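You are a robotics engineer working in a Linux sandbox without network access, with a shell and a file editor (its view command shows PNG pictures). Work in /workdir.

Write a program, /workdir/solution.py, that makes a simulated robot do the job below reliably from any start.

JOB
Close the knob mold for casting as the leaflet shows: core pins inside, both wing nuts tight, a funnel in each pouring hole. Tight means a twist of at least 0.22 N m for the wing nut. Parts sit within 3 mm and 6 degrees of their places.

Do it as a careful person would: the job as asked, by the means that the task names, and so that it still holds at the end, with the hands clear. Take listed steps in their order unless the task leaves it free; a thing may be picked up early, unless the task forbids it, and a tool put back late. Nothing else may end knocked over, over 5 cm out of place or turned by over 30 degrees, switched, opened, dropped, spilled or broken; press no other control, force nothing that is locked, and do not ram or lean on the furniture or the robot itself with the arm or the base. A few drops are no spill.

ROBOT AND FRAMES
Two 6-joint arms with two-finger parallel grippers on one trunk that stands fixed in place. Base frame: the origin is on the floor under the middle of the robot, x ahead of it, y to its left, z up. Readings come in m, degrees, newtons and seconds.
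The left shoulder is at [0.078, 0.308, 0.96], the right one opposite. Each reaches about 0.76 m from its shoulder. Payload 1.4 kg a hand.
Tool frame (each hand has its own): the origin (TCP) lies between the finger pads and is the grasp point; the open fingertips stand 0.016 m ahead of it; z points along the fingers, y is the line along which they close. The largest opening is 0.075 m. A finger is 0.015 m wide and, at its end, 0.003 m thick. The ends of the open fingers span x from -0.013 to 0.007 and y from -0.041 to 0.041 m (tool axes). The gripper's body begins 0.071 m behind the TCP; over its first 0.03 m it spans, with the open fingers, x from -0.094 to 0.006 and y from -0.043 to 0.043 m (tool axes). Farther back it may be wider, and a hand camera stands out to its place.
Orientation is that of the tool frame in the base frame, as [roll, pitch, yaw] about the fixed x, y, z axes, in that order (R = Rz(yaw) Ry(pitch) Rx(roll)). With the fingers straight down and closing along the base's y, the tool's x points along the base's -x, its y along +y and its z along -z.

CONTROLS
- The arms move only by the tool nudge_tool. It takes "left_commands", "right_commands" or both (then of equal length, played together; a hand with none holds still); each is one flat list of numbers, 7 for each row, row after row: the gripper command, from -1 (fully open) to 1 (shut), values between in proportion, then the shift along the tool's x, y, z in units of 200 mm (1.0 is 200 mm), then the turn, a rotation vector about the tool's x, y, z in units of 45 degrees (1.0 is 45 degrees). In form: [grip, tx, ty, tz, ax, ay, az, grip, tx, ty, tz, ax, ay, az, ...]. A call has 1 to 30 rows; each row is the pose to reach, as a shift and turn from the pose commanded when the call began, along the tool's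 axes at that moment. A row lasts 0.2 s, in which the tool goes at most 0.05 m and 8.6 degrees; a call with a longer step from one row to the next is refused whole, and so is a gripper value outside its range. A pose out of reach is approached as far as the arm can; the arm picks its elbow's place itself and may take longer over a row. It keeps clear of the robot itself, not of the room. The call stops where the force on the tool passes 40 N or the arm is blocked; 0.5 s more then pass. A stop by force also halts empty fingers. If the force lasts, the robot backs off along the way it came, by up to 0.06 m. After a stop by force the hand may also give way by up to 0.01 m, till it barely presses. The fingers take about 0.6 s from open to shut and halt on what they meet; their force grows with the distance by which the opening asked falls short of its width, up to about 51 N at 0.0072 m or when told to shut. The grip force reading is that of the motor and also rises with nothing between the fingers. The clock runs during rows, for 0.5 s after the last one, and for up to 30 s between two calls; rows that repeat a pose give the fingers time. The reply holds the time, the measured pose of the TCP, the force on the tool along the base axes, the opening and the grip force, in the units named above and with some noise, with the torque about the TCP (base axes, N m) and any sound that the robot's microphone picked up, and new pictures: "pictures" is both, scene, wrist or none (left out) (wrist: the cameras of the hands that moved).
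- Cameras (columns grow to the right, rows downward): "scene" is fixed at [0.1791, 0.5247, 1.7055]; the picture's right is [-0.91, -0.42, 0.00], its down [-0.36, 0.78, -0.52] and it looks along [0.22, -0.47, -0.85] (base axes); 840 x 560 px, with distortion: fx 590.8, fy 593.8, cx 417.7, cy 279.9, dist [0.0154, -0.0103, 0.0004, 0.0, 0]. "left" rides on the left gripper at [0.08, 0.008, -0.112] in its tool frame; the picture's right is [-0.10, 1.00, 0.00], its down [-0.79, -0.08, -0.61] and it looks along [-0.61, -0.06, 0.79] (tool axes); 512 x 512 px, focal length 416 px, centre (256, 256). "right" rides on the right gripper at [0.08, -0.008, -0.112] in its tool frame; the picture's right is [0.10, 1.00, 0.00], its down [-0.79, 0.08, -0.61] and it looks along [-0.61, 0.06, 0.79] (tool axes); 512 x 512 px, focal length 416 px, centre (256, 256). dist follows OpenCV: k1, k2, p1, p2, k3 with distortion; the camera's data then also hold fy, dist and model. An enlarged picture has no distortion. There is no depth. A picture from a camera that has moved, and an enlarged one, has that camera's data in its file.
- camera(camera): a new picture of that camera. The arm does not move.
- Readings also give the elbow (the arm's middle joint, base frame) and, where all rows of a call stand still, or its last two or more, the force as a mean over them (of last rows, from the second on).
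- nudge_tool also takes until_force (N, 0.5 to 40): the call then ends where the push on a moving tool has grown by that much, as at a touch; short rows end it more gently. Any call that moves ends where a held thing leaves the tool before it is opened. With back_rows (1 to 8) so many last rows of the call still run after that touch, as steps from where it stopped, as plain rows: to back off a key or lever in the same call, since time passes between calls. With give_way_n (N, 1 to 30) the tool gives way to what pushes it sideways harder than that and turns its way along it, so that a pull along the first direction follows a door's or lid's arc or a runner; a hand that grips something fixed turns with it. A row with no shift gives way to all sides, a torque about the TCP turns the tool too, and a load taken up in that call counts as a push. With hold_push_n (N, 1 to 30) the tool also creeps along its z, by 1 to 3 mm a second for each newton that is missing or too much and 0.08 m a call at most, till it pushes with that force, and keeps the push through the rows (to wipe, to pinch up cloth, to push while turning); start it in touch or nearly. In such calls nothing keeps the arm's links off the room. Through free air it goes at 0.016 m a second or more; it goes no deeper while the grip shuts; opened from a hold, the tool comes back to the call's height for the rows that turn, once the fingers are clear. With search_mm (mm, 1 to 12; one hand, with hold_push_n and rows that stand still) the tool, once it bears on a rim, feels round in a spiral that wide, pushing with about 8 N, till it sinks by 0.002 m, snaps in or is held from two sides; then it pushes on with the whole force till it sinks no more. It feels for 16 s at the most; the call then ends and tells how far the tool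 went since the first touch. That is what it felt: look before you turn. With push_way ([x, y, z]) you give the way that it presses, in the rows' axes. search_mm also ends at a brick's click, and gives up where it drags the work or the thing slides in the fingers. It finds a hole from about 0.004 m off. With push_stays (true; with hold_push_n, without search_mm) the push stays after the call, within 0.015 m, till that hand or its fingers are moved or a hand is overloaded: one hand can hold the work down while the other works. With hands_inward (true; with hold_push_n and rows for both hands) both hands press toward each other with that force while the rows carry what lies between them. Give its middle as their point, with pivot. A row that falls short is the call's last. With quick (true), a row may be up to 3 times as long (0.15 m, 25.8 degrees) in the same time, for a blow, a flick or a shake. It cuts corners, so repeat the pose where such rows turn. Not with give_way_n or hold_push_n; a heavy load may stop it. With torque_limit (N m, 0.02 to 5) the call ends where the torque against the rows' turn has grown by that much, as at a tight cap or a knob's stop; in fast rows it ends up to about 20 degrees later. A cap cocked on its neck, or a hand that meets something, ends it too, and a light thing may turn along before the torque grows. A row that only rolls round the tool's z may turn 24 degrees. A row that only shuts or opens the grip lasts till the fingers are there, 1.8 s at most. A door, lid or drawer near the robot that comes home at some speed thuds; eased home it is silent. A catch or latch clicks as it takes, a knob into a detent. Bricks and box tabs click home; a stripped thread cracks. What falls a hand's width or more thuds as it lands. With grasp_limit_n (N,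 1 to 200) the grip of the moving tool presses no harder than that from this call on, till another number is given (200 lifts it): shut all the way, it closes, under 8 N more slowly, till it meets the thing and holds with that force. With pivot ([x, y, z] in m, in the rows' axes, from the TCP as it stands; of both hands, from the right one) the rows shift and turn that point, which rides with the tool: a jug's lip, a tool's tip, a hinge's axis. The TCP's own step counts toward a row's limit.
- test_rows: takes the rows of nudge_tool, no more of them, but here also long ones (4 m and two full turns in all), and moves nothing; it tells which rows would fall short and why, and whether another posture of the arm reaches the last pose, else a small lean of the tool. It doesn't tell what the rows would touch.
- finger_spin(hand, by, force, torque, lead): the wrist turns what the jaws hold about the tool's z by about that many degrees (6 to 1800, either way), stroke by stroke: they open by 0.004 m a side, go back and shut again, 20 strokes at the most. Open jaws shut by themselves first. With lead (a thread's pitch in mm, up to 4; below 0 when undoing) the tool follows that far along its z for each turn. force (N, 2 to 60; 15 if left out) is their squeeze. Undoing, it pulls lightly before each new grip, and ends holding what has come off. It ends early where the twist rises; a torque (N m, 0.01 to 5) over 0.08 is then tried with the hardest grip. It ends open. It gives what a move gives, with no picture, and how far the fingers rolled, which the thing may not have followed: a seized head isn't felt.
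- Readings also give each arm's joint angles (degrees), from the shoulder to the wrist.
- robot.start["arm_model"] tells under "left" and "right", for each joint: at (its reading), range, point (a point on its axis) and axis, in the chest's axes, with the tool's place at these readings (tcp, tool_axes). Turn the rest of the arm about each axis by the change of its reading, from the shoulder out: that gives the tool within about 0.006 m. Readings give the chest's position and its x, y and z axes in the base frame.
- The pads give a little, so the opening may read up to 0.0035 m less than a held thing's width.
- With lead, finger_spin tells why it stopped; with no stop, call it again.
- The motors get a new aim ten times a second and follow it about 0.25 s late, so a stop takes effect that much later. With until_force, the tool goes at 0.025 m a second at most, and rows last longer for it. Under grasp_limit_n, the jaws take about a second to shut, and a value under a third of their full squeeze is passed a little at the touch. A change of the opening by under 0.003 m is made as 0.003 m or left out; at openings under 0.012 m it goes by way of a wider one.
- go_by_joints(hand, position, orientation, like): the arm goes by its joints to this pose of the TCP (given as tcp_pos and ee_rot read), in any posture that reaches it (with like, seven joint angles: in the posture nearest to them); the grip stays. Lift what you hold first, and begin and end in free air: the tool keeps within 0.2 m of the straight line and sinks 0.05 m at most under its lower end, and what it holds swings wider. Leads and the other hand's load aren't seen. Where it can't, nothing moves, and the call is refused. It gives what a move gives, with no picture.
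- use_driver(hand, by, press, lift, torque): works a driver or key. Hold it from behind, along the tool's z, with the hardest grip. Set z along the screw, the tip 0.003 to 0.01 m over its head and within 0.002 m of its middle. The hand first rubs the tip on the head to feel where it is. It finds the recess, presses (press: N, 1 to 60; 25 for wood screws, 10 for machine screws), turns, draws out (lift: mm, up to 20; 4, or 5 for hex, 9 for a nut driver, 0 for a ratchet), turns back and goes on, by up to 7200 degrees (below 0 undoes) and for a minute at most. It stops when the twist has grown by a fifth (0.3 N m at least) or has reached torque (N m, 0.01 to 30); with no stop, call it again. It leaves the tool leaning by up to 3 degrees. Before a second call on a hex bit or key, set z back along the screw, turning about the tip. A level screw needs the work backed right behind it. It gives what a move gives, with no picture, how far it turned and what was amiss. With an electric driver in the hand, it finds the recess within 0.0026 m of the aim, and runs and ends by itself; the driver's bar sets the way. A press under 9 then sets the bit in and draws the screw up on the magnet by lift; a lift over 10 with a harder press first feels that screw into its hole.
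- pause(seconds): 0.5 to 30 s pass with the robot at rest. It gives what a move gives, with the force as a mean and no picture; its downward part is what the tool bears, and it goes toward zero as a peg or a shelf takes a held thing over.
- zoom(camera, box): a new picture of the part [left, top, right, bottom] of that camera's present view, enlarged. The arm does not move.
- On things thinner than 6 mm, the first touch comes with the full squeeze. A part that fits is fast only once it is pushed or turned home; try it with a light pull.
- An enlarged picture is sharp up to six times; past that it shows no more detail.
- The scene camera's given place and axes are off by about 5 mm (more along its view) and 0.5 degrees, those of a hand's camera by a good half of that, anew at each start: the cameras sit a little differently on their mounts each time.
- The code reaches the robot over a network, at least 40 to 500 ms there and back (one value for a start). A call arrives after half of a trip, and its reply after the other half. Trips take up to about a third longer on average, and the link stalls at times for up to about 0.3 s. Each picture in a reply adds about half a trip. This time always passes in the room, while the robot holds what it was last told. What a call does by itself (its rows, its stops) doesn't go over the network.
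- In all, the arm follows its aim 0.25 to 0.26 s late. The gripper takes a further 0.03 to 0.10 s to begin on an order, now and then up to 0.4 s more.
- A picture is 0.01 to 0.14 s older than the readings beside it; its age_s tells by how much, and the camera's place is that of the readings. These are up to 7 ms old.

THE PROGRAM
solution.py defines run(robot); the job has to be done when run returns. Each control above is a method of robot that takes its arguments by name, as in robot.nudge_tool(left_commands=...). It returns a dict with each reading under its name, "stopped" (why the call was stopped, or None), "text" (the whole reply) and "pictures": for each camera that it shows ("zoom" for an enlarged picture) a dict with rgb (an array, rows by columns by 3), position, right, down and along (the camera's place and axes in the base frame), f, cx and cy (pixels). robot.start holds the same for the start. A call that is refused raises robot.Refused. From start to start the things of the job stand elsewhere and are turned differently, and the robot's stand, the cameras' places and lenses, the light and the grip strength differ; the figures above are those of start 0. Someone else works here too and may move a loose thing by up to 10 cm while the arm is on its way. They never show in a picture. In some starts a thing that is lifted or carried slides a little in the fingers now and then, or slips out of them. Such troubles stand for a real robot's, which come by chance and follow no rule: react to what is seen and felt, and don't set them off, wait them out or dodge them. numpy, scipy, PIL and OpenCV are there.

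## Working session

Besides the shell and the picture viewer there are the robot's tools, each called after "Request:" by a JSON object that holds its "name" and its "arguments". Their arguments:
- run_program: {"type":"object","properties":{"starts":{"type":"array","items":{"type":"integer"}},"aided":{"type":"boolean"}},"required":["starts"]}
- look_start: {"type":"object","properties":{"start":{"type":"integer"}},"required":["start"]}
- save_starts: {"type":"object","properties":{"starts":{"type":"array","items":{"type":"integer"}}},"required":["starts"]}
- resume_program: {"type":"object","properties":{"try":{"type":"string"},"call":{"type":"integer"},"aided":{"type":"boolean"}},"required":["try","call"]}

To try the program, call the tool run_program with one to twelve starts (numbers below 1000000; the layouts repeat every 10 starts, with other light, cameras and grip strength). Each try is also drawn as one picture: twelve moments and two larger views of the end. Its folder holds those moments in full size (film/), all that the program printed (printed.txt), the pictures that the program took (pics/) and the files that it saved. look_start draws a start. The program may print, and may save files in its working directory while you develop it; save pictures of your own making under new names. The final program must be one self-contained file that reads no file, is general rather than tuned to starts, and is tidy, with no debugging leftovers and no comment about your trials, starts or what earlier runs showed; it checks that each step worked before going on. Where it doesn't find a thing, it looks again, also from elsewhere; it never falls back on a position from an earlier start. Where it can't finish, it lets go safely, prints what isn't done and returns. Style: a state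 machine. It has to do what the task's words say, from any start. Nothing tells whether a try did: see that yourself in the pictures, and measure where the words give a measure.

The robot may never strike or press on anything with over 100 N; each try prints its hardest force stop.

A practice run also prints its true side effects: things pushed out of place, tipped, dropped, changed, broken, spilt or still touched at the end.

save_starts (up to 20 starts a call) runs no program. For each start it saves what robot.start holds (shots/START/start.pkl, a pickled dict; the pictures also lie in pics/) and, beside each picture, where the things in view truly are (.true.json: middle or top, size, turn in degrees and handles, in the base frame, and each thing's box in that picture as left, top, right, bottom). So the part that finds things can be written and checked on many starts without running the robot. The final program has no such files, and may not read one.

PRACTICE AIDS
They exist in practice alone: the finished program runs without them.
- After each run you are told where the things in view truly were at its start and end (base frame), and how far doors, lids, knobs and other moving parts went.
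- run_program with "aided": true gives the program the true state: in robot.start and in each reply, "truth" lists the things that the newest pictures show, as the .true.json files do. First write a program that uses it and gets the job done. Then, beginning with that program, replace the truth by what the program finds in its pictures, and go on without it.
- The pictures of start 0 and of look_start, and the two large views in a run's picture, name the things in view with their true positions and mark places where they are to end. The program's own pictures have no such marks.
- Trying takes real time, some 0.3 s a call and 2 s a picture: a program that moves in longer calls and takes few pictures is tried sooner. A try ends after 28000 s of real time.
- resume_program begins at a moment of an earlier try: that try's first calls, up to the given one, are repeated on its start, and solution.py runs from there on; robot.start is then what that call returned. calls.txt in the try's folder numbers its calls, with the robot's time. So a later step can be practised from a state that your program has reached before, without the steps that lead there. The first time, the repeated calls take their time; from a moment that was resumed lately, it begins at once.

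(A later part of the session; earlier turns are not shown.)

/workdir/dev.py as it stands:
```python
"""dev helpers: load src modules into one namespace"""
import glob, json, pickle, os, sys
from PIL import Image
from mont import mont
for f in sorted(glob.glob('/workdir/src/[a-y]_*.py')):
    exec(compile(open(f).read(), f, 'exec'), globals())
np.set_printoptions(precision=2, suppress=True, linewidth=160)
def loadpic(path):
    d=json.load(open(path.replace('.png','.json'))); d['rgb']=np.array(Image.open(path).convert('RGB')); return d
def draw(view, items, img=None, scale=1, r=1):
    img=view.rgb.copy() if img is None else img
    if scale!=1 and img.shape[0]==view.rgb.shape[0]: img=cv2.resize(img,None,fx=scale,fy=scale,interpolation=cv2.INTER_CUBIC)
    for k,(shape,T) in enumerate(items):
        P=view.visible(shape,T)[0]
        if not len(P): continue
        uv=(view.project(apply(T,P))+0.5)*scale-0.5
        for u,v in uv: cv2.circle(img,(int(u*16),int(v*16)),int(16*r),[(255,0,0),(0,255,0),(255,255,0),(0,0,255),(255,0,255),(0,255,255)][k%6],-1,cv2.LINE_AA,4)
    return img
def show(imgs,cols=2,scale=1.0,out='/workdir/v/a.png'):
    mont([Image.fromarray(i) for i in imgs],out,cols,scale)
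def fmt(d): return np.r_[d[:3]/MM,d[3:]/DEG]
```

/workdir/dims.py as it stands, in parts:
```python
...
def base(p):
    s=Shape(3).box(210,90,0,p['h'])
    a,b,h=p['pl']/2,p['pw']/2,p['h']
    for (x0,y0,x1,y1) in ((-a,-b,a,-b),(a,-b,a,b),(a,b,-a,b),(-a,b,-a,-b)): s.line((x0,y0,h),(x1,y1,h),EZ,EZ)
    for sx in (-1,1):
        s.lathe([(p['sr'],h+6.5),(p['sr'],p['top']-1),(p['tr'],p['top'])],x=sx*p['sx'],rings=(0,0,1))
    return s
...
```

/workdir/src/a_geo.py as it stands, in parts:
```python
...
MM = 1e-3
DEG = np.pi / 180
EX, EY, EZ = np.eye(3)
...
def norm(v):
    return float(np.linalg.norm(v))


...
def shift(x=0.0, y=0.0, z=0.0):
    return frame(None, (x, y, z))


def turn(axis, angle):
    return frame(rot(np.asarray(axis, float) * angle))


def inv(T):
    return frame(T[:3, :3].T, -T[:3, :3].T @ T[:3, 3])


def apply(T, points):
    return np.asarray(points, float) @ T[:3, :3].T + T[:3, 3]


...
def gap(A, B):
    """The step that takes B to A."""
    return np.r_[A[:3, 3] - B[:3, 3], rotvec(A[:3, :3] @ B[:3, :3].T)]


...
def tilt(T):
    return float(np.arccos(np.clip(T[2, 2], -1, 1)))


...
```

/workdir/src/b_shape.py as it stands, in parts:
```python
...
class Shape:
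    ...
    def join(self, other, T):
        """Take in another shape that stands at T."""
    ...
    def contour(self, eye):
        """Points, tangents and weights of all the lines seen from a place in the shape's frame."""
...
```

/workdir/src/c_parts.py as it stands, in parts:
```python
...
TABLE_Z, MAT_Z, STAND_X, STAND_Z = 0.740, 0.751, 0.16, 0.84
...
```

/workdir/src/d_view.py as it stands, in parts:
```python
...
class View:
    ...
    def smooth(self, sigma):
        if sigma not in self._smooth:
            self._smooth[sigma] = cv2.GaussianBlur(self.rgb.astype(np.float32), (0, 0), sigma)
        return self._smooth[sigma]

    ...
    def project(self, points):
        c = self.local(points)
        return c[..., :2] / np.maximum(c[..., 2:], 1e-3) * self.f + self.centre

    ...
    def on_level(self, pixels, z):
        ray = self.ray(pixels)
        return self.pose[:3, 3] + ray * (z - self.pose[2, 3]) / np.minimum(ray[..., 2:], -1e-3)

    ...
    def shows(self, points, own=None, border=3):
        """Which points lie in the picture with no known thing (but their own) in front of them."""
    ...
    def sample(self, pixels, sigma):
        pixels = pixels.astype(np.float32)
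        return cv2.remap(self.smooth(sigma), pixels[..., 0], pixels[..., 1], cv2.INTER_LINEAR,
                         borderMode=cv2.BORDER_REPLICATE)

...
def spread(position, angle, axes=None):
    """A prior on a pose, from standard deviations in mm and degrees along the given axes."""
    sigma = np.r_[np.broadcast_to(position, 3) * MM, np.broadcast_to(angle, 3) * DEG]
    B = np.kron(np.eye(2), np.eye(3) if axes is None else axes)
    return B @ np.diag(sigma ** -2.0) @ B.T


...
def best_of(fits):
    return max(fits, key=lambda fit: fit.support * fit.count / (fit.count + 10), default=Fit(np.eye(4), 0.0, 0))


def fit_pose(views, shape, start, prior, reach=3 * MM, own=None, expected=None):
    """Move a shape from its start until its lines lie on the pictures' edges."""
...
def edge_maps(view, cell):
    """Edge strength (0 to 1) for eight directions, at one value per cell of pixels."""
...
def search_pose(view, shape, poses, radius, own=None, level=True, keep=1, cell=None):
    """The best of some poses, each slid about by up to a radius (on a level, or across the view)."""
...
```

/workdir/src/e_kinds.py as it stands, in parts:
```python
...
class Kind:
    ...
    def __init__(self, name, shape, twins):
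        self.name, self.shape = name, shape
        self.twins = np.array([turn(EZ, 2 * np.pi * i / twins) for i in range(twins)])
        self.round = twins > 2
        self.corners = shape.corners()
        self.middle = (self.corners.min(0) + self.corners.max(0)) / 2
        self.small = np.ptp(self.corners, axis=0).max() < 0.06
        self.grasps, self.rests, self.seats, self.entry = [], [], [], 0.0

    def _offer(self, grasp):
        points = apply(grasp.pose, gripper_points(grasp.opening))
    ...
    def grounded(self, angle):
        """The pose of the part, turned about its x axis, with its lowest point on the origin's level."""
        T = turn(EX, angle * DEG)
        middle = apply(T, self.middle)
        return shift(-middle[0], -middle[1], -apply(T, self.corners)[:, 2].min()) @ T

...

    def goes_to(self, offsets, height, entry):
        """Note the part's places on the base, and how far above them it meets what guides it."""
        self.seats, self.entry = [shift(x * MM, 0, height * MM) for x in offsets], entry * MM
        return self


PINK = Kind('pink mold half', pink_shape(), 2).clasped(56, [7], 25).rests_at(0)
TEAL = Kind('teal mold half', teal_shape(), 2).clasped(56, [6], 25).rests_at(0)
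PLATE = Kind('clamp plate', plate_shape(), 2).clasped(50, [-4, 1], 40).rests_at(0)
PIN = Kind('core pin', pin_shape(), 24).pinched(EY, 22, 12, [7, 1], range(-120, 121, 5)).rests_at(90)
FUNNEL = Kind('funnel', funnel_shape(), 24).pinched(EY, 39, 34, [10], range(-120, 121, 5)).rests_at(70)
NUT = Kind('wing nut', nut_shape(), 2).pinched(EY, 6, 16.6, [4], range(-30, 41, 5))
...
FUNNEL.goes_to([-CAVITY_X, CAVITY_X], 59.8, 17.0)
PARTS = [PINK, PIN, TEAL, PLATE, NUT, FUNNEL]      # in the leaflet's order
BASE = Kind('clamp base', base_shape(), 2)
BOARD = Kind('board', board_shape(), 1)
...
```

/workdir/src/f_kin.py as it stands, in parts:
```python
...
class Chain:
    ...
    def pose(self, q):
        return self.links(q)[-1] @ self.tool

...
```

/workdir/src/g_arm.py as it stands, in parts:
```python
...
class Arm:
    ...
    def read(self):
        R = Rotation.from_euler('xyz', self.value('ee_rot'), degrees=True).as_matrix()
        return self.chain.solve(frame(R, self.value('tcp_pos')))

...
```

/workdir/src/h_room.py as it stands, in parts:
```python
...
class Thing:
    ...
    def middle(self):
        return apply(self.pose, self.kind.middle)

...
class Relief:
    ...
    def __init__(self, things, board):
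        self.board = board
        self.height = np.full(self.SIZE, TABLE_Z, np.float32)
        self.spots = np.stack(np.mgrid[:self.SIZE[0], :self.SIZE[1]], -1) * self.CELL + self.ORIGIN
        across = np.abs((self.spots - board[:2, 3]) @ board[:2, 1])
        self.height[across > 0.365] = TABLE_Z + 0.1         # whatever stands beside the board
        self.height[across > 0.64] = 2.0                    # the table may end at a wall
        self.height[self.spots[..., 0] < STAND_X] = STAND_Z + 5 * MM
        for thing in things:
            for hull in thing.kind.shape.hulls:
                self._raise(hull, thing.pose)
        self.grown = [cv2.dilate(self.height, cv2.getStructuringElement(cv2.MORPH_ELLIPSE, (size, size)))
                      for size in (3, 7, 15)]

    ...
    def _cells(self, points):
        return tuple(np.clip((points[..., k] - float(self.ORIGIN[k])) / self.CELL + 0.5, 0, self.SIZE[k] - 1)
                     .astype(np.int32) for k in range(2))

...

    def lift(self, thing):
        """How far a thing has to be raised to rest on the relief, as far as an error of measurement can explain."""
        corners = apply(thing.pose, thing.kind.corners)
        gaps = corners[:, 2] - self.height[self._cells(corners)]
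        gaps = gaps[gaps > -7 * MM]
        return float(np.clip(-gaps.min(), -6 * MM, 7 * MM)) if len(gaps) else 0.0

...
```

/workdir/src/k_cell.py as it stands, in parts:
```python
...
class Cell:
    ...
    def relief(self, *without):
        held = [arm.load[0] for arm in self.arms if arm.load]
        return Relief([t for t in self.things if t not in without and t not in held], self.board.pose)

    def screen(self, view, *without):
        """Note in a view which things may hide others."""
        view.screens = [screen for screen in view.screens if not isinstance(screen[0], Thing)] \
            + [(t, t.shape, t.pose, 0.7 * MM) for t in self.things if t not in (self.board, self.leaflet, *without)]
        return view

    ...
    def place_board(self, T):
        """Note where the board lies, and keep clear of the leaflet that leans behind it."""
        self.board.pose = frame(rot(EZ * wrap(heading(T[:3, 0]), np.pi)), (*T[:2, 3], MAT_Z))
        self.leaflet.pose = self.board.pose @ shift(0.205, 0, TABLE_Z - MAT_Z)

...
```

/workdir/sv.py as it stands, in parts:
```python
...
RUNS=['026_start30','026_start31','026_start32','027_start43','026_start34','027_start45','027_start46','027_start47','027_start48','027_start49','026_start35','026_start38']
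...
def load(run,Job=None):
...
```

```bash
cd /workdir; python3 - <<'E'
def sub(f,a,b):
    s=open(f).read(); assert a in s,(f,a); open(f,'w').write(s.replace(a,b))
f='src/e_kinds.py'
sub(f,"        self.grasps, self.rests, self.seats, self.entry = [], [], [], 0.0\n","        self.grasps, self.rests, self.seats, self.entry = [], [], [], 0.0\n        self.hues, self.saturations, self.slants = (0, 360), (0, 1), (0,)\n")
sub(f,'''    def goes_to(''','''    def looks(self, hues, saturations, slants=(0,)):
        """Note the part's colour, and the slants at which it may be found lying."""
        self.hues, self.saturations, self.slants = hues, saturations, slants

    def tinted(self, rgb):
        """Which pixels have the part's colour."""
        hue, saturation, value = cv2.split(cv2.cvtColor(rgb / np.float32(255), cv2.COLOR_RGB2HSV))
        return ((hue - self.hues[0]) % 360 <= self.hues[1] - self.hues[0]) & (value > 0.12) \\
            & (saturation >= self.saturations[0]) & (saturation <= self.saturations[1])

    def lying(self, spot):
        """Poses, finely enough spaced for a search, in which the part may lie on a spot."""
        poses = []
        for slant in self.slants:
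            span = 360 if slant % 180 else 1 if self.round else 180
            poses += [shift(*spot) @ turn(EZ, yaw * DEG) @ self.grounded(slant)
                      for yaw in range(0, span, 12 if self.small else 4)]
        return poses

    def goes_to(''')
sub(f,"PARTS = [PINK","""PINK.looks((-65, 8), (0.08, 0.55))
TEAL.looks((150, 195), (0.28, 1))
PLATE.looks((-15, 32), (0.18, 0.7))
PIN.looks((25, 70), (0.25, 1), (0, 90, 180))
NUT.looks((0, 360), (0, 0.35), (0, 90, 117))
FUNNEL.looks((0, 360), (0, 0.35), (0, 70, 180))
PARTS = [PINK""")
f='src/h_room.py'
sub(f,"""        across = np.abs((self.spots - board[:2, 3]) @ board[:2, 1])
        self.height[across > 0.365] = TABLE_Z + 0.1         # whatever stands beside the board
""","""        ahead, across = np.moveaxis((self.spots - board[:2, 3]) @ board[:2, :2], -1, 0)
        across = np.abs(across)
        self.height[across > np.where(ahead > -0.02, 0.365, 0.42)] = TABLE_Z + 0.08      # whatever stands beside the board
""")
sub(f,'''    def lift(self, thing):''','''    def under(self, view, pixel):
        """The spot that lies just under what a pixel shows."""
        points = view.on_level(pixel, np.arange(0.85, TABLE_Z, -2 * MM)[:, None])
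        floor = self.height[self._cells(points)]
        first = np.argmax(points[:, 2] < floor + 10 * MM)
        return np.r_[points[first, :2], floor[first]]

    def lift(self, thing):''')
E
cat > src/l_find.py <<'E'


# ---------------------------------------------------------------- finding the parts

def peaks(merit, least, apart, most):
    """The pixels of the highest peaks of a map."""
    merit, found = merit.copy(), []
    while len(found) < most and merit.max() > least:
        v, u = np.unravel_index(merit.argmax(), merit.shape)
        found.append(np.array([u, v], float))
        cv2.circle(merit, (int(u), int(v)), int(apart), 0, -1)
    return found


def busy(view, size):
    """A map that is high where edges of more than one direction lie within a size (pixels) of each other."""
    maps = np.maximum(edge_maps(view, 1) - 0.2, 0)
    maps = np.sort([cv2.GaussianBlur(m, (0, 0), size / 3) for m in maps], axis=0)
    return maps[:5].mean(0) * size


def colour_share(view, kind, T):
    """How much of a part's body shows its colour."""
    points = apply(T, np.vstack([h.centre + share * (h.corners - h.centre) for h in kind.shape.hulls
                                 for share in (0.3, 0.55, 0.8)]))
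    points = points[view.shows(points)]
    return kind.tinted(view.sample(view.project(points)[None], 0.8)).mean() if len(points) else 0.0


class Finder(Cell):
    """Searches the board and the table round it."""

    def area(self, step):
        """Spots where a part may lie."""
        grid = np.array(list(product(np.arange(-0.21, 0.211, step), np.arange(-0.385, 0.386, step), [0.01])))
        spots = apply(self.board.pose, grid)
        return spots[spots[:, 0] > STAND_X + 0.03]

    def hints(self, view, kind, relief):
        """Spots that are worth a closer search for a kind of part."""
        scale = view.scale(view.on_level(view.centre, MAT_Z))
        pixels = np.stack(np.meshgrid(*(np.arange(0, n, 4) for n in view.size)), -1).reshape(-1, 2)
        points = view.on_level(pixels, MAT_Z + 0.01)
        allowed = (np.abs(apply(inv(self.board.pose), points)[:, :2]) < (0.22, 0.39)).all(1) & view.shows(points)
        allowed = cv2.resize(allowed.reshape(view.size[::-1] // 4).astype(np.uint8), tuple(view.size), interpolation=0)
        if kind.small:
            merit = busy(view, 0.02 * scale) * cv2.erode(allowed, np.ones((15, 15), np.uint8))
            found = peaks(merit, 0.1, 0.025 * scale, 14)
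        else:
            merit = cv2.GaussianBlur(np.float32(kind.tinted(view.smooth(0.8)) * allowed), (0, 0), 0.02 * scale)
            found = peaks(merit, 0.35, 0.05 * scale, 5)
        return [relief.under(view, pixel) for pixel in found]

    def recognise(self, view, kind, spot, radius, relief, own=None):
        """The best fit of a kind of part that rests near a spot, with its support cut by a wrong colour."""
        spot = spot + (0, 0, 0.01 * (kind is PLATE and spot[2] < MAT_Z + 5 * MM) / 2)
        prior = spread((20, 20, 2 if kind.small else 6), 8 if kind.small else (2, 2, 10))
        fit = best_of(fit_pose([view], kind.shape, T, prior, 4 * MM, own)
                      for _, T in search_pose(view, kind.shape, kind.lying(spot), radius, own, keep=3))
        if fit.count:
            fit.whole = fit.count / len(kind.shape.contour(apply(inv(fit.pose), view.pose[:3, 3]))[0])
            fit.colour = colour_share(view, kind, fit.pose)
        return fit
E
cat > tfind.py <<'E'
from sv import *
import sys
from multiprocessing import Pool
def one(run):
    t0=time.time(); cell,views,true=load(run,Finder); out=[]
    fit=fit_pose(views,BOARD.shape,cell.board.pose@shift(0.01),spread((10,10,1),(.2,.2,2)),8*MM); cell.place_board(fit.pose); rel=cell.relief()
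    for i,v in enumerate(views):
        cell.screen(v)
        for k in PARTS:
            for spot in cell.hints(v,k,rel):
                f=cell.recognise(v,k,spot,0.018 if k.small else 0.07 if k is PLATE else .04,rel)
                if f.support>0.45:
                    m=apply(f.pose,k.middle); d=[(norm((m-t.middle())[:2]),j) for j,t in enumerate(true) if t.kind is k]
                    out.append((run,i,k.name,f.support,f.count,f.whole,f.colour,*min(d),tilt(f.pose)/DEG,tilt(true[min(d)[1]].pose)/DEG,f.pose))
    print(run,'board %.2f'%fit.support,fmt(gap(fit.pose,cell.base.pose))[:3],'%.0fs'%(time.time()-t0),flush=True)
    return out
if __name__=='__main__':
    cv2.setNumThreads(1)
    with Pool(2) as p: R=sum(p.map(one,RUNS[:int(sys.argv[1])]),[])
    pickle.dump(R,open('v/found.pkl','wb'))
E
cat > tfind2.py <<'E'
import pickle,numpy as np
R=pickle.load(open('v/found.pkl','rb'))
for k in sorted({r[2] for r in R}):
    A=[r for r in R if r[2]==k]; T=[r for r in A if r[7]<0.016]; F=[r for r in A if r[7]>=0.016]
    best={}
    for r in T: best[r[0],r[8]]=max(best.get((r[0],r[8]),r),r,key=lambda r:r[3]*min(1,r[5]+.2))
    f=lambda r:'%s/%d:%.2f,n%d,w%.1f,c%.1f,t%.0f(%.0f)'%(r[0][-2:],r[1],*r[3:7],r[9],r[10])
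    print(k,len(best),'of',len({r[0] for r in R})*(1 if 'half' in k or 'plate' in k else 2)); print('  worst true',' '.join(f(r) for r in sorted(best.values(),key=lambda r:r[3])[:6]))
    print('  low colour',' '.join(f(r) for r in sorted(best.values(),key=lambda r:r[6])[:3]))
    print('  wrong tilt',' '.join(f(r) for r in best.values() if abs(r[9]-r[10])>15))
    print('  best false',len(F),' '.join(f(r) for r in sorted(F,key=lambda r:-r[3]*(r[5]>.5)*(r[6]>.2))[:8]))
E
export OMP_NUM_THREADS=1 OPENBLAS_NUM_THREADS=1; time python3 tfind.py 10 && python3 tfind2.py
```

```text
026_start30 board 0.48 [5.52 0.05 2.04] 138s
026_start32 board 0.52 [ 6.97 -2.3   1.18] 139s
027_start43 board 0.49 [ 6.74 -1.75  1.53] 146s
026_start31 board 0.45 [ 7.27 -1.55  2.67] 149s
026_start34 board 0.45 [ 7.49 -1.38  2.49] 155s
027_start46 board 0.49 [ 9.01 -0.34  0.28] 166s
Still running in the background as job /tmp/bash_jobs.1000/5b831d518336 (pid 6691).
```

```bash
tail -32 /tmp/bash_jobs.1000/5b831d518336/stdout | cut -c1-420
```

```text
027_start48 board 0.44 [6.84 0.22 6.64] 121s
027_start49 board 0.43 [ 7.85 -1.03  0.72] 114s
clamp plate 10 of 10
  worst true 32/1:0.84,n321,w0.9,c1.0,t0(0) 31/1:0.91,n247,w0.8,c1.0,t1(0) 47/1:0.95,n176,w0.7,c1.0,t1(0) 48/1:0.95,n173,w0.7,c1.0,t2(0) 34/1:0.97,n151,w0.6,c1.0,t1(0) 43/2:0.98,n187,w0.7,c1.0,t1(0)
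  low colour 30/1:1.00,n277,w0.9,c1.0,t1(0) 31/1:0.91,n247,w0.8,c1.0,t1(0) 32/1:0.84,n321,w0.9,c1.0,t0(0)
  wrong tilt 
  best false 43 32/1:0.66,n235,w0.7,c0.8,t2(0) 45/2:0.65,n260,w0.8,c0.6,t1(0) 43/1:0.64,n213,w0.8,c0.7,t1(0) 46/3:0.64,n233,w0.7,c0.8,t3(0) 45/2:0.64,n260,w0.8,c0.6,t1(0) 46/3:0.60,n215,w0.7,c0.7,t2(0) 46/0:0.59,n230,w0.7,c0.9,t1(0) 46/0:0.59,n230,w0.7,c0.9,t1(0)
core pin 20 of 20
  worst true 49/2:0.59,n138,w1.0,c0.0,t178(0) 49/5:0.67,n126,w1.0,c0.1,t3(0) 46/6:0.67,n151,w1.0,c1.0,t175(0) 32/3:0.69,n138,w1.0,c1.0,t168(0) 45/3:0.77,n141,w1.0,c0.2,t12(0) 30/4:0.80,n141,w1.0,c1.0,t1(0)
  low colour 49/2:0.59,n138,w1.0,c0.0,t178(0) 32/6:0.97,n126,w1.0,c0.1,t4(0) 49/5:0.67,n126,w1.0,c0.1,t3(0)
  wrong tilt 32/3:0.69,n138,w1.0,c1.0,t168(0) 46/6:0.67,n151,w1.0,c1.0,t175(0) 49/2:0.59,n138,w1.0,c0.0,t178(0)
  best false 941 43/1:0.92,n90,w0.6,c1.0,t86(0) 30/6:0.81,n78,w0.5,c0.4,t95(0) 34/2:0.78,n149,w1.0,c1.0,t95(0) 49/1:0.78,n126,w1.0,c0.8,t7(0) 30/1:0.77,n138,w1.0,c1.0,t165(0) 32/3:0.76,n142,w1.0,c0.3,t164(0) 34/7:0.76,n102,w0.7,c1.0,t178(0) 30/1:0.76,n157,w1.0,c0.3,t97(0)
funnel 20 of 20
  worst true 47/3:0.82,n233,w1.0,c0.8,t5(0) 48/1:0.84,n221,w1.0,c1.0,t9(0) 43/0:0.87,n304,w1.0,c1.0,t70(70) 32/0:0.91,n225,w1.0,c1.0,t2(0) 45/0:0.93,n215,w1.0,c1.0,t2(0) 45/4:0.94,n138,w0.6,c1.0,t1(0)
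  low colour 47/3:0.82,n233,w1.0,c0.8,t5(0) 30/0:1.00,n220,w1.0,c1.0,t1(0) 30/0:1.00,n189,w1.0,c1.0,t1(0)
  wrong tilt 
  best false 703 30/3:0.98,n204,w0.9,c1.0,t67(0) 49/3:0.81,n117,w0.5,c1.0,t172(0) 49/3:0.80,n115,w0.5,c1.0,t171(0) 34/7:0.78,n166,w0.6,c0.4,t73(0) 47/6:0.76,n196,w0.6,c1.0,t75(0) 48/6:0.74,n103,w0.6,c0.2,t64(0) 43/5:0.73,n110,w0.6,c1.0,t88(0) 46/1:0.73,n133,w0.6,c0.6,t56(0)
pink mold half 9 of 10
  worst true 49/7:0.97,n394,w0.8,c1.0,t1(0) 46/6:0.97,n408,w0.8,c1.0,t0(0) 48/7:0.98,n475,w1.0,c1.0,t2(0) 31/3:1.00,n347,w0.8,c1.0,t1(0) 34/6:1.00,n422,w1.0,c1.0,t1(0) 32/7:1.00,n372,w0.9,c1.0,t0(0)
  low colour 30/3:1.00,n415,w1.0,c1.0,t1(0) 31/3:1.00,n347,w0.8,c1.0,t1(0) 32/7:1.00,n372,w0.9,c1.0,t0(0)
  wrong tilt 
  best false 12 47/7:1.00,n424,w1.0,c1.0,t0(0) 47/7:1.00,n424,w1.0,c1.0,t0(0) 34/5:0.59,n266,w0.6,c1.0,t1(0) 34/6:0.54,n281,w0.6,c1.0,t0(0) 34/5:0.54,n250,w0.5,c1.0,t0(0) 47/7:0.49,n352,w0.8,c0.7,t1(0) 31/3:0.46,n361,w0.9,c0.7,t1(0) 32/4:0.46,n291,w0.6,c1.0,t1(0)
teal mold half 9 of 10
  worst true 32/2:0.95,n259,w0.8,c1.0,t1(0) 49/5:0.99,n265,w0.9,c1.0,t0(0) 34/5:0.99,n186,w0.6,c1.0,t1(0) 30/6:0.99,n186,w0.7,c1.0,t0(0) 48/6:1.00,n186,w0.9,c1.0,t1(0) 46/5:1.00,n290,w1.0,c1.0,t0(0)
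  low colour 30/6:0.99,n186,w0.7,c1.0,t0(0) 31/2:1.00,n211,w0.8,c1.0,t0(0) 32/2:0.95,n259,w0.8,c1.0,t1(0)
  wrong tilt 
  best false 20 47/6:1.00,n210,w1.0,c1.0,t0(0) 47/6:1.00,n210,w1.0,c1.0,t0(0) 31/5:0.66,n158,w0.5,c1.0,t1(0) 46/5:0.63,n195,w0.7,c0.7,t0(0) 48/5:0.63,n152,w0.6,c1.0,t1(0) 46/2:0.60,n180,w0.7,c1.0,t1(0) 46/2:0.60,n148,w0.6,c1.0,t1(0) 30/6:0.55,n213,w0.8,c1.0,t0(0)
wing nut 20 of 20
  worst true 45/3:0.58,n193,w1.0,c0.6,t89(109) 46/3:0.64,n95,w0.7,c0.4,t113(81) 48/3:0.74,n256,w1.0,c1.0,t96(90) 47/4:0.77,n239,w1.0,c1.0,t92(90) 30/4:0.81,n166,w0.8,c1.0,t92(90) 49/3:0.85,n157,w1.1,c1.0,t92(90)
  low colour 46/3:0.64,n95,w0.7,c0.4,t113(81) 45/3:0.58,n193,w1.0,c0.6,t89(109) 43/2:0.96,n262,w1.0,c0.7,t1(0)
  wrong tilt 34/2:0.87,n160,w1.0,c1.0,t113(90) 45/3:0.58,n193,w1.0,c0.6,t89(109) 46/3:0.64,n95,w0.7,c0.4,t113(81)
  best false 673 32/2:0.70,n110,w0.6,c1.0,t79(90) 49/6:0.69,n98,w0.6,c0.6,t86(90) 30/0:0.68,n129,w0.5,c1.0,t87(90) 45/3:0.68,n161,w0.8,c0.8,t12(109) 31/4:0.68,n175,w0.8,c0.8,t9(90) 34/7:0.68,n133,w0.5,c0.3,t90(90) 47/5:0.68,n197,w1.0,c1.0,t118(90) 49/5:0.68,n108,w0.8,c1.0,t115(90)
```

```bash
cd /workdir; ls; wc -l src/*; cat mk.sh; cat src/a_geo.py src/b_shape.py src/c_parts.py
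```

```text
dbg.pkl
dev.py
devkit.py
dims.py
fitdims.py
lay.py
layouts.pkl
lg.sh
lgs.sh
m1.py
m10.py
m11.py
m2.py
m3.py
m4.py
m4lib.py
m5.py
m6.py
m6lib.py
m7.py
m8.py
m9.py
m9lib.py
main.py
mk.sh
mlib.py
mont.py
pics
plot.py
pnp.pkl
pnp.py
probe.py
replay.py
rp
runs
shots
solution.py
src
start0
sv.py
t.py
tfind.py
tfind2.py
tplan.py
v
   92 src/a_geo.py
  150 src/b_shape.py
  134 src/c_parts.py
  207 src/d_view.py
  109 src/e_kinds.py
   89 src/f_kin.py
  192 src/g_arm.py
   94 src/h_room.py
  100 src/i_plan.py
  258 src/k_cell.py
   63 src/l_find.py
  269 src/n_bench.py
  108 src/p_nuts.py
 1865 total
#!/bin/bash
cd /workdir && cat src/[a-y]_*.py devkit.py mlib.py "$@" > solution.py && python3 -c "import solution"
import time
from functools import lru_cache
from itertools import accumulate, product

import cv2
import numpy as np
from scipy import ndimage
from scipy.spatial import ConvexHull
from scipy.spatial.transform import Rotation

MM = 1e-3
DEG = np.pi / 180
EX, EY, EZ = np.eye(3)


# ---------------------------------------------------------------- frames

def norm(v):
    return float(np.linalg.norm(v))


def unit(v):
    v = np.asarray(v, float)
    return v / np.maximum(np.linalg.norm(v, axis=-1, keepdims=True), 1e-12)


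def rot(vector):
    return cv2.Rodrigues(np.asarray(vector, float))[0]


def rotvec(R):
    return Rotation.from_matrix(R).as_rotvec()


def frame(R=None, p=(0, 0, 0)):
    T = np.eye(4)
    if R is not None:
        T[:3, :3] = R
    T[:3, 3] = p
    return T


def shift(x=0.0, y=0.0, z=0.0):
    return frame(None, (x, y, z))


def turn(axis, angle):
    return frame(rot(np.asarray(axis, float) * angle))


def inv(T):
    return frame(T[:3, :3].T, -T[:3, :3].T @ T[:3, 3])


def apply(T, points):
    return np.asarray(points, float) @ T[:3, :3].T + T[:3, 3]


def moved(T, step):
    """T shifted by step[:3] and turned about its own origin by step[3:], both in the outer axes."""
    return frame(rot(step[3:]) @ T[:3, :3], T[:3, 3] + step[:3])


def gap(A, B):
    """The step that takes B to A."""
    return np.r_[A[:3, 3] - B[:3, 3], rotvec(A[:3, :3] @ B[:3, :3].T)]


def raised(T, dz):
    return shift(z=dz) @ T


def heading(v):
    return float(np.arctan2(v[1], v[0]))


def wrap(angle, period=2 * np.pi):
    return (angle + period / 2) % period - period / 2


def tilt(T):
    return float(np.arccos(np.clip(T[2, 2], -1, 1)))


def aligning(a, b):
    """The smallest rotation that takes direction a to direction b."""
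    axis = np.cross(a, b)
    return rot(unit(axis) * np.arctan2(norm(axis), np.dot(a, b)))


def levelled(T):
    return frame(aligning(T[:3, 2], EZ) @ T[:3, :3], T[:3, 3])


# ---------------------------------------------------------------- shapes

class Hull:
    """A convex solid, as its corners and its bounding planes."""

    def __init__(self, corners):
        hull = ConvexHull(corners)
        self.corners = np.asarray(corners, float)[hull.vertices]
        self.planes = np.unique(np.round(hull.equations, 7), axis=0)
        self.centre = self.corners.mean(0)
        self.radius = float(np.linalg.norm(self.corners - self.centre, axis=1).max())

    def distance(self, points):
        """A lower bound of each point's distance from the solid; below zero inside it."""
        return (points @ self.planes[:, :3].T + self.planes[:, 3]).max(-1)

    def hides(self, eye, points, grow):
        """Whether the solid, grown by a margin, lies between the eye and each point."""
        start = self.planes[:, :3] @ eye + self.planes[:, 3] - grow
        slope = (points - eye) @ self.planes[:, :3].T
        slope = np.where(np.abs(slope) < 1e-12, 1e-12, slope)
        t = -start / slope
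        enter = np.where(slope < 0, t, 0).max(1)
        leave = np.where(slope > 0, t, 1).min(1)
        return enter < np.minimum(leave, 1)


class Shape:
    """What a camera can see of a thing (edges, outlines of round bodies) and the solids it is made of.

    All building methods take millimetres."""

    def __init__(self, spacing=2.0):
        self.spacing = spacing
        self.edges = np.zeros((0, 13))    # point, tangent, normals of the two faces, weight
        self.cones = []
        self.hulls = []

    def _add(self, points, tangents, first, second, weight):
        columns = np.broadcast_arrays(points * MM, unit(tangents), unit(first), unit(second))
        self.edges = np.vstack([self.edges, np.c_[np.hstack(columns), np.full(len(points), weight)]])

    def line(self, a, b, first, second, weight=1.0):
        a, b = np.array(a, float), np.array(b, float)
        count = max(2, int(norm(b - a) / self.spacing))
        along = (np.arange(count)[:, None] + 0.5) / count
        self._add(a + along * (b - a), b - a, first, second, weight)
        return self

    def ring(self, x, y, z, radius, first=(0, 1), second=(0, 1), weight=1.0):
        """A level circle; the normals of its two faces are given as (outward, upward)."""
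        count = max(20, int(2 * np.pi * radius / min(self.spacing, 1.5)))
        a = np.arange(count) * 2 * np.pi / count
        out = np.c_[np.cos(a), np.sin(a), 0 * a]
        self._add((x, y, z) + radius * out, np.cross(EZ, out), first[0] * out + first[1] * EZ,
                  second[0] * out + second[1] * EZ, weight)
        return self

    def solid(self, corners):
        self.hulls.append(Hull(np.asarray(corners, float) * MM))
        return self

    def prism(self, outline, low, high, foot=0.5, weight=1.0):
        """An upright prism over a convex, counter-clockwise outline."""
        outline = np.array(outline, float)
        sides = np.roll(outline, -1, 0) - outline
        normals = np.c_[sides[:, 1], -sides[:, 0], np.zeros(len(sides))]
        for i, (a, side) in enumerate(zip(outline, sides)):
            self.line((*a, high), (*(a + side), high), normals[i], EZ, weight)
            self.line((*a, low), (*a, high), normals[i], normals[i - 1], weight * 0.5)
            if foot:
                self.line((*a, low), (*(a + side), low), normals[i], -EZ, weight * foot)
        return self.solid([(*a, z) for a in outline for z in (low, high)])

    def box(self, length, width, low, high, x=0.0, y=0.0, foot=0.5, weight=1.0):
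        signs = np.array([(-1, -1), (1, -1), (1, 1), (-1, 1)])
        return self.prism((x, y) + signs * (length / 2, width / 2), low, high, foot, weight)

    def lathe(self, profile, x=0.0, y=0.0, rings=None, weight=1.0):
        """A round body from its (radius, height) profile, bottom to top; rings weighs each circle."""
        profile = np.array(profile, float)
        steps = np.diff(profile, axis=0)
        normals = np.vstack([(0, -1), np.c_[steps[:, 1], -steps[:, 0]], (0, 1)])
        a = np.arange(16) * np.pi / 8
        for i, (r, z) in enumerate(profile):
            if rings is None or rings[i]:
                self.ring(x, y, z, r, normals[i], normals[i + 1], weight * (1 if rings is None else rings[i]))
        for (r0, z0), (r1, z1) in zip(profile, profile[1:]):
            if z1 - z0 > 0.1:
                self.solid([(x + r * np.cos(t), y + r * np.sin(t), z) for t in a for r, z in ((r0, z0), (r1, z1))])
            if z1 - z0 > 2:
                count = max(2, int((z1 - z0) / min(self.spacing, 1.5)))
                self.cones.append((np.eye(4), np.array([x, y, r0, z0, r1, z1]) * MM, count, weight))
        return self

    def join(self, other, T):
        """Take in another shape that stands at T."""
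        e = other.edges
        turned = [e[:, i:i + 3] @ T[:3, :3].T for i in (3, 6, 9)]
        self.edges = np.vstack([self.edges, np.c_[apply(T, e[:, :3]), np.hstack(turned), e[:, 12]]])
        self.cones += [(T @ F, *rest) for F, *rest in other.cones]
        self.hulls += [Hull(apply(T, hull.corners)) for hull in other.hulls]
        return self

    def squeezed(self, factor):
        """A copy that is narrower along y."""
        other = Shape()
        other.edges = self.edges * np.r_[1, factor, np.ones(11)]
        other.cones = [(F, size * (1, factor, 1, 1, 1, 1), *rest) for F, size, *rest in self.cones]
        other.hulls = [Hull(hull.corners * (1, factor, 1)) for hull in self.hulls]
        return other

    def corners(self):
        return np.vstack([hull.corners for hull in self.hulls])

    def hides(self, eye, points, grow):
        hidden = np.zeros(len(points), bool)
        rays = unit(points - eye)
        for hull in self.hulls:
            off = np.linalg.norm(np.cross(rays, hull.centre - eye), axis=1)
            near = (off < hull.radius + 2 * abs(grow)) & ~hidden
            if near.any():
                hidden[near] = hull.hides(eye, points[near], grow)
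        return hidden

    def contour(self, eye):
        """Points, tangents and weights of all the lines seen from a place in the shape's frame."""
        e = self.edges
        to_eye = unit(eye - e[:, :3])
        first, second = (e[:, 6:9] * to_eye).sum(1), (e[:, 9:12] * to_eye).sum(1)
        seen = np.maximum(first, second) > 0.08
        points, tangents, weights = [e[seen, :3]], [e[seen, 3:6]], [e[seen, 12]]
        for F, (x, y, r0, z0, r1, z1), count, weight in self.cones:
            local = apply(inv(F), eye) - (x, y, 0)
            reach = r0 + (r1 - r0) * (local[2] - z0) / (z1 - z0)
            if abs(reach) >= norm(local[:2]):
                continue
            along = (np.arange(count)[:, None] + 0.5) / count
            for sign in (1, -1):
                angle = heading(local) + sign * np.arccos(reach / norm(local[:2]))
                out = np.array([np.cos(angle), np.sin(angle), 0])
                a, b = apply(F, [(x, y, z0) + r0 * out, (x, y, z1) + r1 * out])
                points.append(a + along * (b - a))
                tangents.append(np.tile(unit(b - a), (count, 1)))
                weights.append(np.full(count, weight))
        points, tangents, weights = np.vstack(points), np.vstack(tangents), np.concatenate(weights)
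        seen = ~self.hides(eye, points + 0.3 * MM * unit(eye - points), -0.15 * MM)
        return points[seen], tangents[seen], weights[seen]


# ---------------------------------------------------------------- the parts (millimetres; origin under the middle)

TABLE_Z, MAT_Z, STAND_X, STAND_Z = 0.740, 0.751, 0.16, 0.84
BASE_TOP, POCKET_FLOOR, STUD_TOP, STUD_X = 19.2, 15.0, 88.2, 82.0
PINK_TOP, TEAL_TOP, PLATE_TOP, CAVITY_X = 23.6, 27.9, 10.0, 24.0


def stud_shape():
    return Shape(0.7).lathe([(3.8, STUD_TOP - 11), (3.8, STUD_TOP - 1), (2.95, STUD_TOP)], rings=(0, 0.5, 1))


def base_shape():
    shape = Shape(3).box(210, 89.8, 3.5, BASE_TOP, foot=0.15)
    rim = [(-56, -29), (56, -29), (56, 29), (-56, 29)]
    for a, b in zip(rim, rim[1:] + rim[:1]):
        shape.line((*a, BASE_TOP), (*b, BASE_TOP), EZ, EZ)
    for x in (-STUD_X, STUD_X):
        shape.lathe([(3.8, BASE_TOP + 6.5), (3.8, STUD_TOP - 1), (2.95, STUD_TOP)], x, rings=(0, 0, 1))
        shape.solid([(x + 7.5 * np.cos(a), 7.5 * np.sin(a), z) for a in np.arange(8) * np.pi / 4
                     for z in (BASE_TOP, BASE_TOP + 6.5)])
    return shape


def pink_shape():
    shape = Shape(2).box(109.9, 55.8, 0, PINK_TOP)
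    for x in (-1, 1):
        shape.ring(x * CAVITY_X, 0, PINK_TOP, 12.1)
        for y in (-1, 1):
            shape.lathe([(4.6, PINK_TOP), (2.5, PINK_TOP + 5.3)], 46 * x, 19 * y, weight=0.5)
    return shape


def teal_shape():
    shape = Shape(2).box(109.9, 55.8, 0, TEAL_TOP)
    return shape.ring(-CAVITY_X, 0, TEAL_TOP, 5.75).ring(CAVITY_X, 0, TEAL_TOP, 5.75)


def plate_shape():
    shape = Shape(3).box(200, 50, 0, PLATE_TOP)
    for x in (-1, 1):
        shape.ring(x * CAVITY_X, 0, PLATE_TOP, 5.8).ring(x * STUD_X, 0, PLATE_TOP, 4.9)
    return shape


def pin_shape():
    profile = [(3.2, 0), (4, 0.8), (4, 10.4), (6, 10.4), (6, 28.4), (4.55, 30)]
    return Shape(0.8).lathe(profile, rings=(0.7, 0, 0, 1, 0.6, 0.6))


def funnel_shape():
    profile = [(4.2, 0), (4.95, 0.8), (4.95, 17), (7.85, 17), (17, 33), (17, 45)]
    return Shape(1.2).lathe(profile, rings=(0.7, 0, 0, 0.7, 0.1, 1)).ring(0, 0, 45, 15.3)


def nut_shape():
    shape = Shape(1).lathe([(8.3, 0), (8.3, 10.5)]).ring(0, 0, 10.5, 4.2).ring(0, 0, 0, 4.2, (0, -1), (0, -1))
    outline = [(6.2, 10.5), (7.8, 2.1), (12, 3.3), (21, 12.2), (22, 19.3), (18.2, 23), (11.3, 21.2)]
    wing = Shape(1).prism(outline, -1.8, 1.8, foot=1)
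    for angle in (0, np.pi):
        shape.join(wing, turn(EZ, angle) @ turn(EX, np.pi / 2))
    return shape


def board_shape():
    """The work board with its two racks and the plate's rests; the origin is the middle of its mat."""
    shape = Shape(5).solid([(x, y, z) for x in (-160, 160) for y in (-330, 330) for z in (-11, 0)])
    mat = [(-156, -325), (156, -325), (156, 325), (-156, 325)]
    for a, b in zip(mat, mat[1:] + mat[:1]):
        shape.line((*a, 0), (*b, 0), EZ, EZ)
    shape.spacing = 3
    shape.box(110, 35, 0, 18.5, -65, -270).ring(-30, -270, 18.5, 5.8).ring(-100, -270, 18.5, 5.8)
    shape.box(110, 28, 0, 10.5, -75, 160).ring(-40, 160, 10.5, 4.8).ring(-110, 160, 10.5, 4.8)
    return shape.box(70, 10, 0, 10, 100, -135, foot=0).box(70, 10, 0, 10, 100, -245, foot=0)


def leaflet_shape():
    """The leaflet on its prop; the origin is the middle of its lower edge, and it leans back along x."""
    shape = Shape(6).solid([(x, y, z) for x, z in ((0, 0), (193, 0), (134, 265)) for y in (-210, 210)])
    sheet = [(0, -210, 0), (0, 210, 0), (134, 210, 265), (134, -210, 265)]
    for a, b in zip(sheet, sheet[1:] + sheet[:1]):
        shape.line(a, b, (-2, 0, 1), (-2, 0, 1))
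    return shape


# ---------------------------------------------------------------- the gripper (millimetres, tool frame)

def finger_lines(opening):
    """The fingers' outlines as the hand's own camera sees them."""
    shape = Shape(1.5)
    inner = np.array([(5.5, 0, 14.5), (-5.6, 0, 14), (-18.7, 0.3, 0.5), (-51.1, 2.4, -36.5)])
    outer = np.array([(5.5, 2.9, 14.5), (8.2, 6.2, -15.7), (9.1, 17.3, -43.5)])
    for side in (-1, 1):
        near, far = ((line + (0, opening / MM / 2, 0)) * (1, side, 1) for line in (inner, outer))
        for a, b in zip(near, near[1:]):
            shape.line(a, b, -side * EY, -side * EY)
        for a, b in zip(far, far[1:]):
            shape.line(a, b, EX, EX)
        shape.line(near[0], far[0], EX, EX, 3)
    return shape


FINGER_CUTS = [(16, -6, 6, 3), (0, -19, 7, 4.6), (-16, -33, 8.2, 6.3), (-44, -58, 9, 17.5), (-66, -94, 9, 25)]


def gripper_solids(opening):
    """The fingers, from their cuts (z, least x, most x, thickness), and the gripper's body."""
    shape = Shape()
    half = opening / MM / 2
    for side in (-1, 1):
        for cuts in zip(FINGER_CUTS, FINGER_CUTS[1:]):
            shape.solid([(x, side * (half + y), z) for z, *ends, thick in cuts for x in ends for y in (0, thick)])
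    wide = max(48, half + 25)
    return shape.solid([(x, y, z) for x in (-94, 8) for y in (-wide, wide) for z in (-64, -100)])


@lru_cache(maxsize=64)
def gripper_points(opening):
    """Points on the skin of the fingers, the gripper, its camera and the wrist."""
    half = opening / MM / 2
    points = []
    depths, least, most, thick = np.array(FINGER_CUTS[::-1], float).T
    for z in (15, 10, 4, -3, -10, -18, -26, -34, -42, -50, -58, -66):
        a, b, t = (np.interp(z, depths, column) for column in (least, most, thick))
        points += [(x, side * (half + y), z) for x in np.linspace(a, b, int((b - a) / 8) + 2)
                   for y in (0, t) for side in (-1, 1)]
    for xs, ys, zs in (((-94, 8), (-50, 50), (-66, -102)), ((-78, -10), (-34, 34), (-102, -215)),
                       ((8, 66), (-12, 12), (-106, -145)), ((66, 98), (-22, 22), (-98, -132))):
        grid = np.stack(np.meshgrid(*(np.linspace(a, b, int(abs(b - a) / 11) + 2) for a, b in (xs, ys, zs))), -1)
        skin = np.ones(grid.shape[:3], bool)
        skin[1:-1, 1:-1, 1:] = False
        points += list(grid[skin])
    return np.array(points) * MM
```

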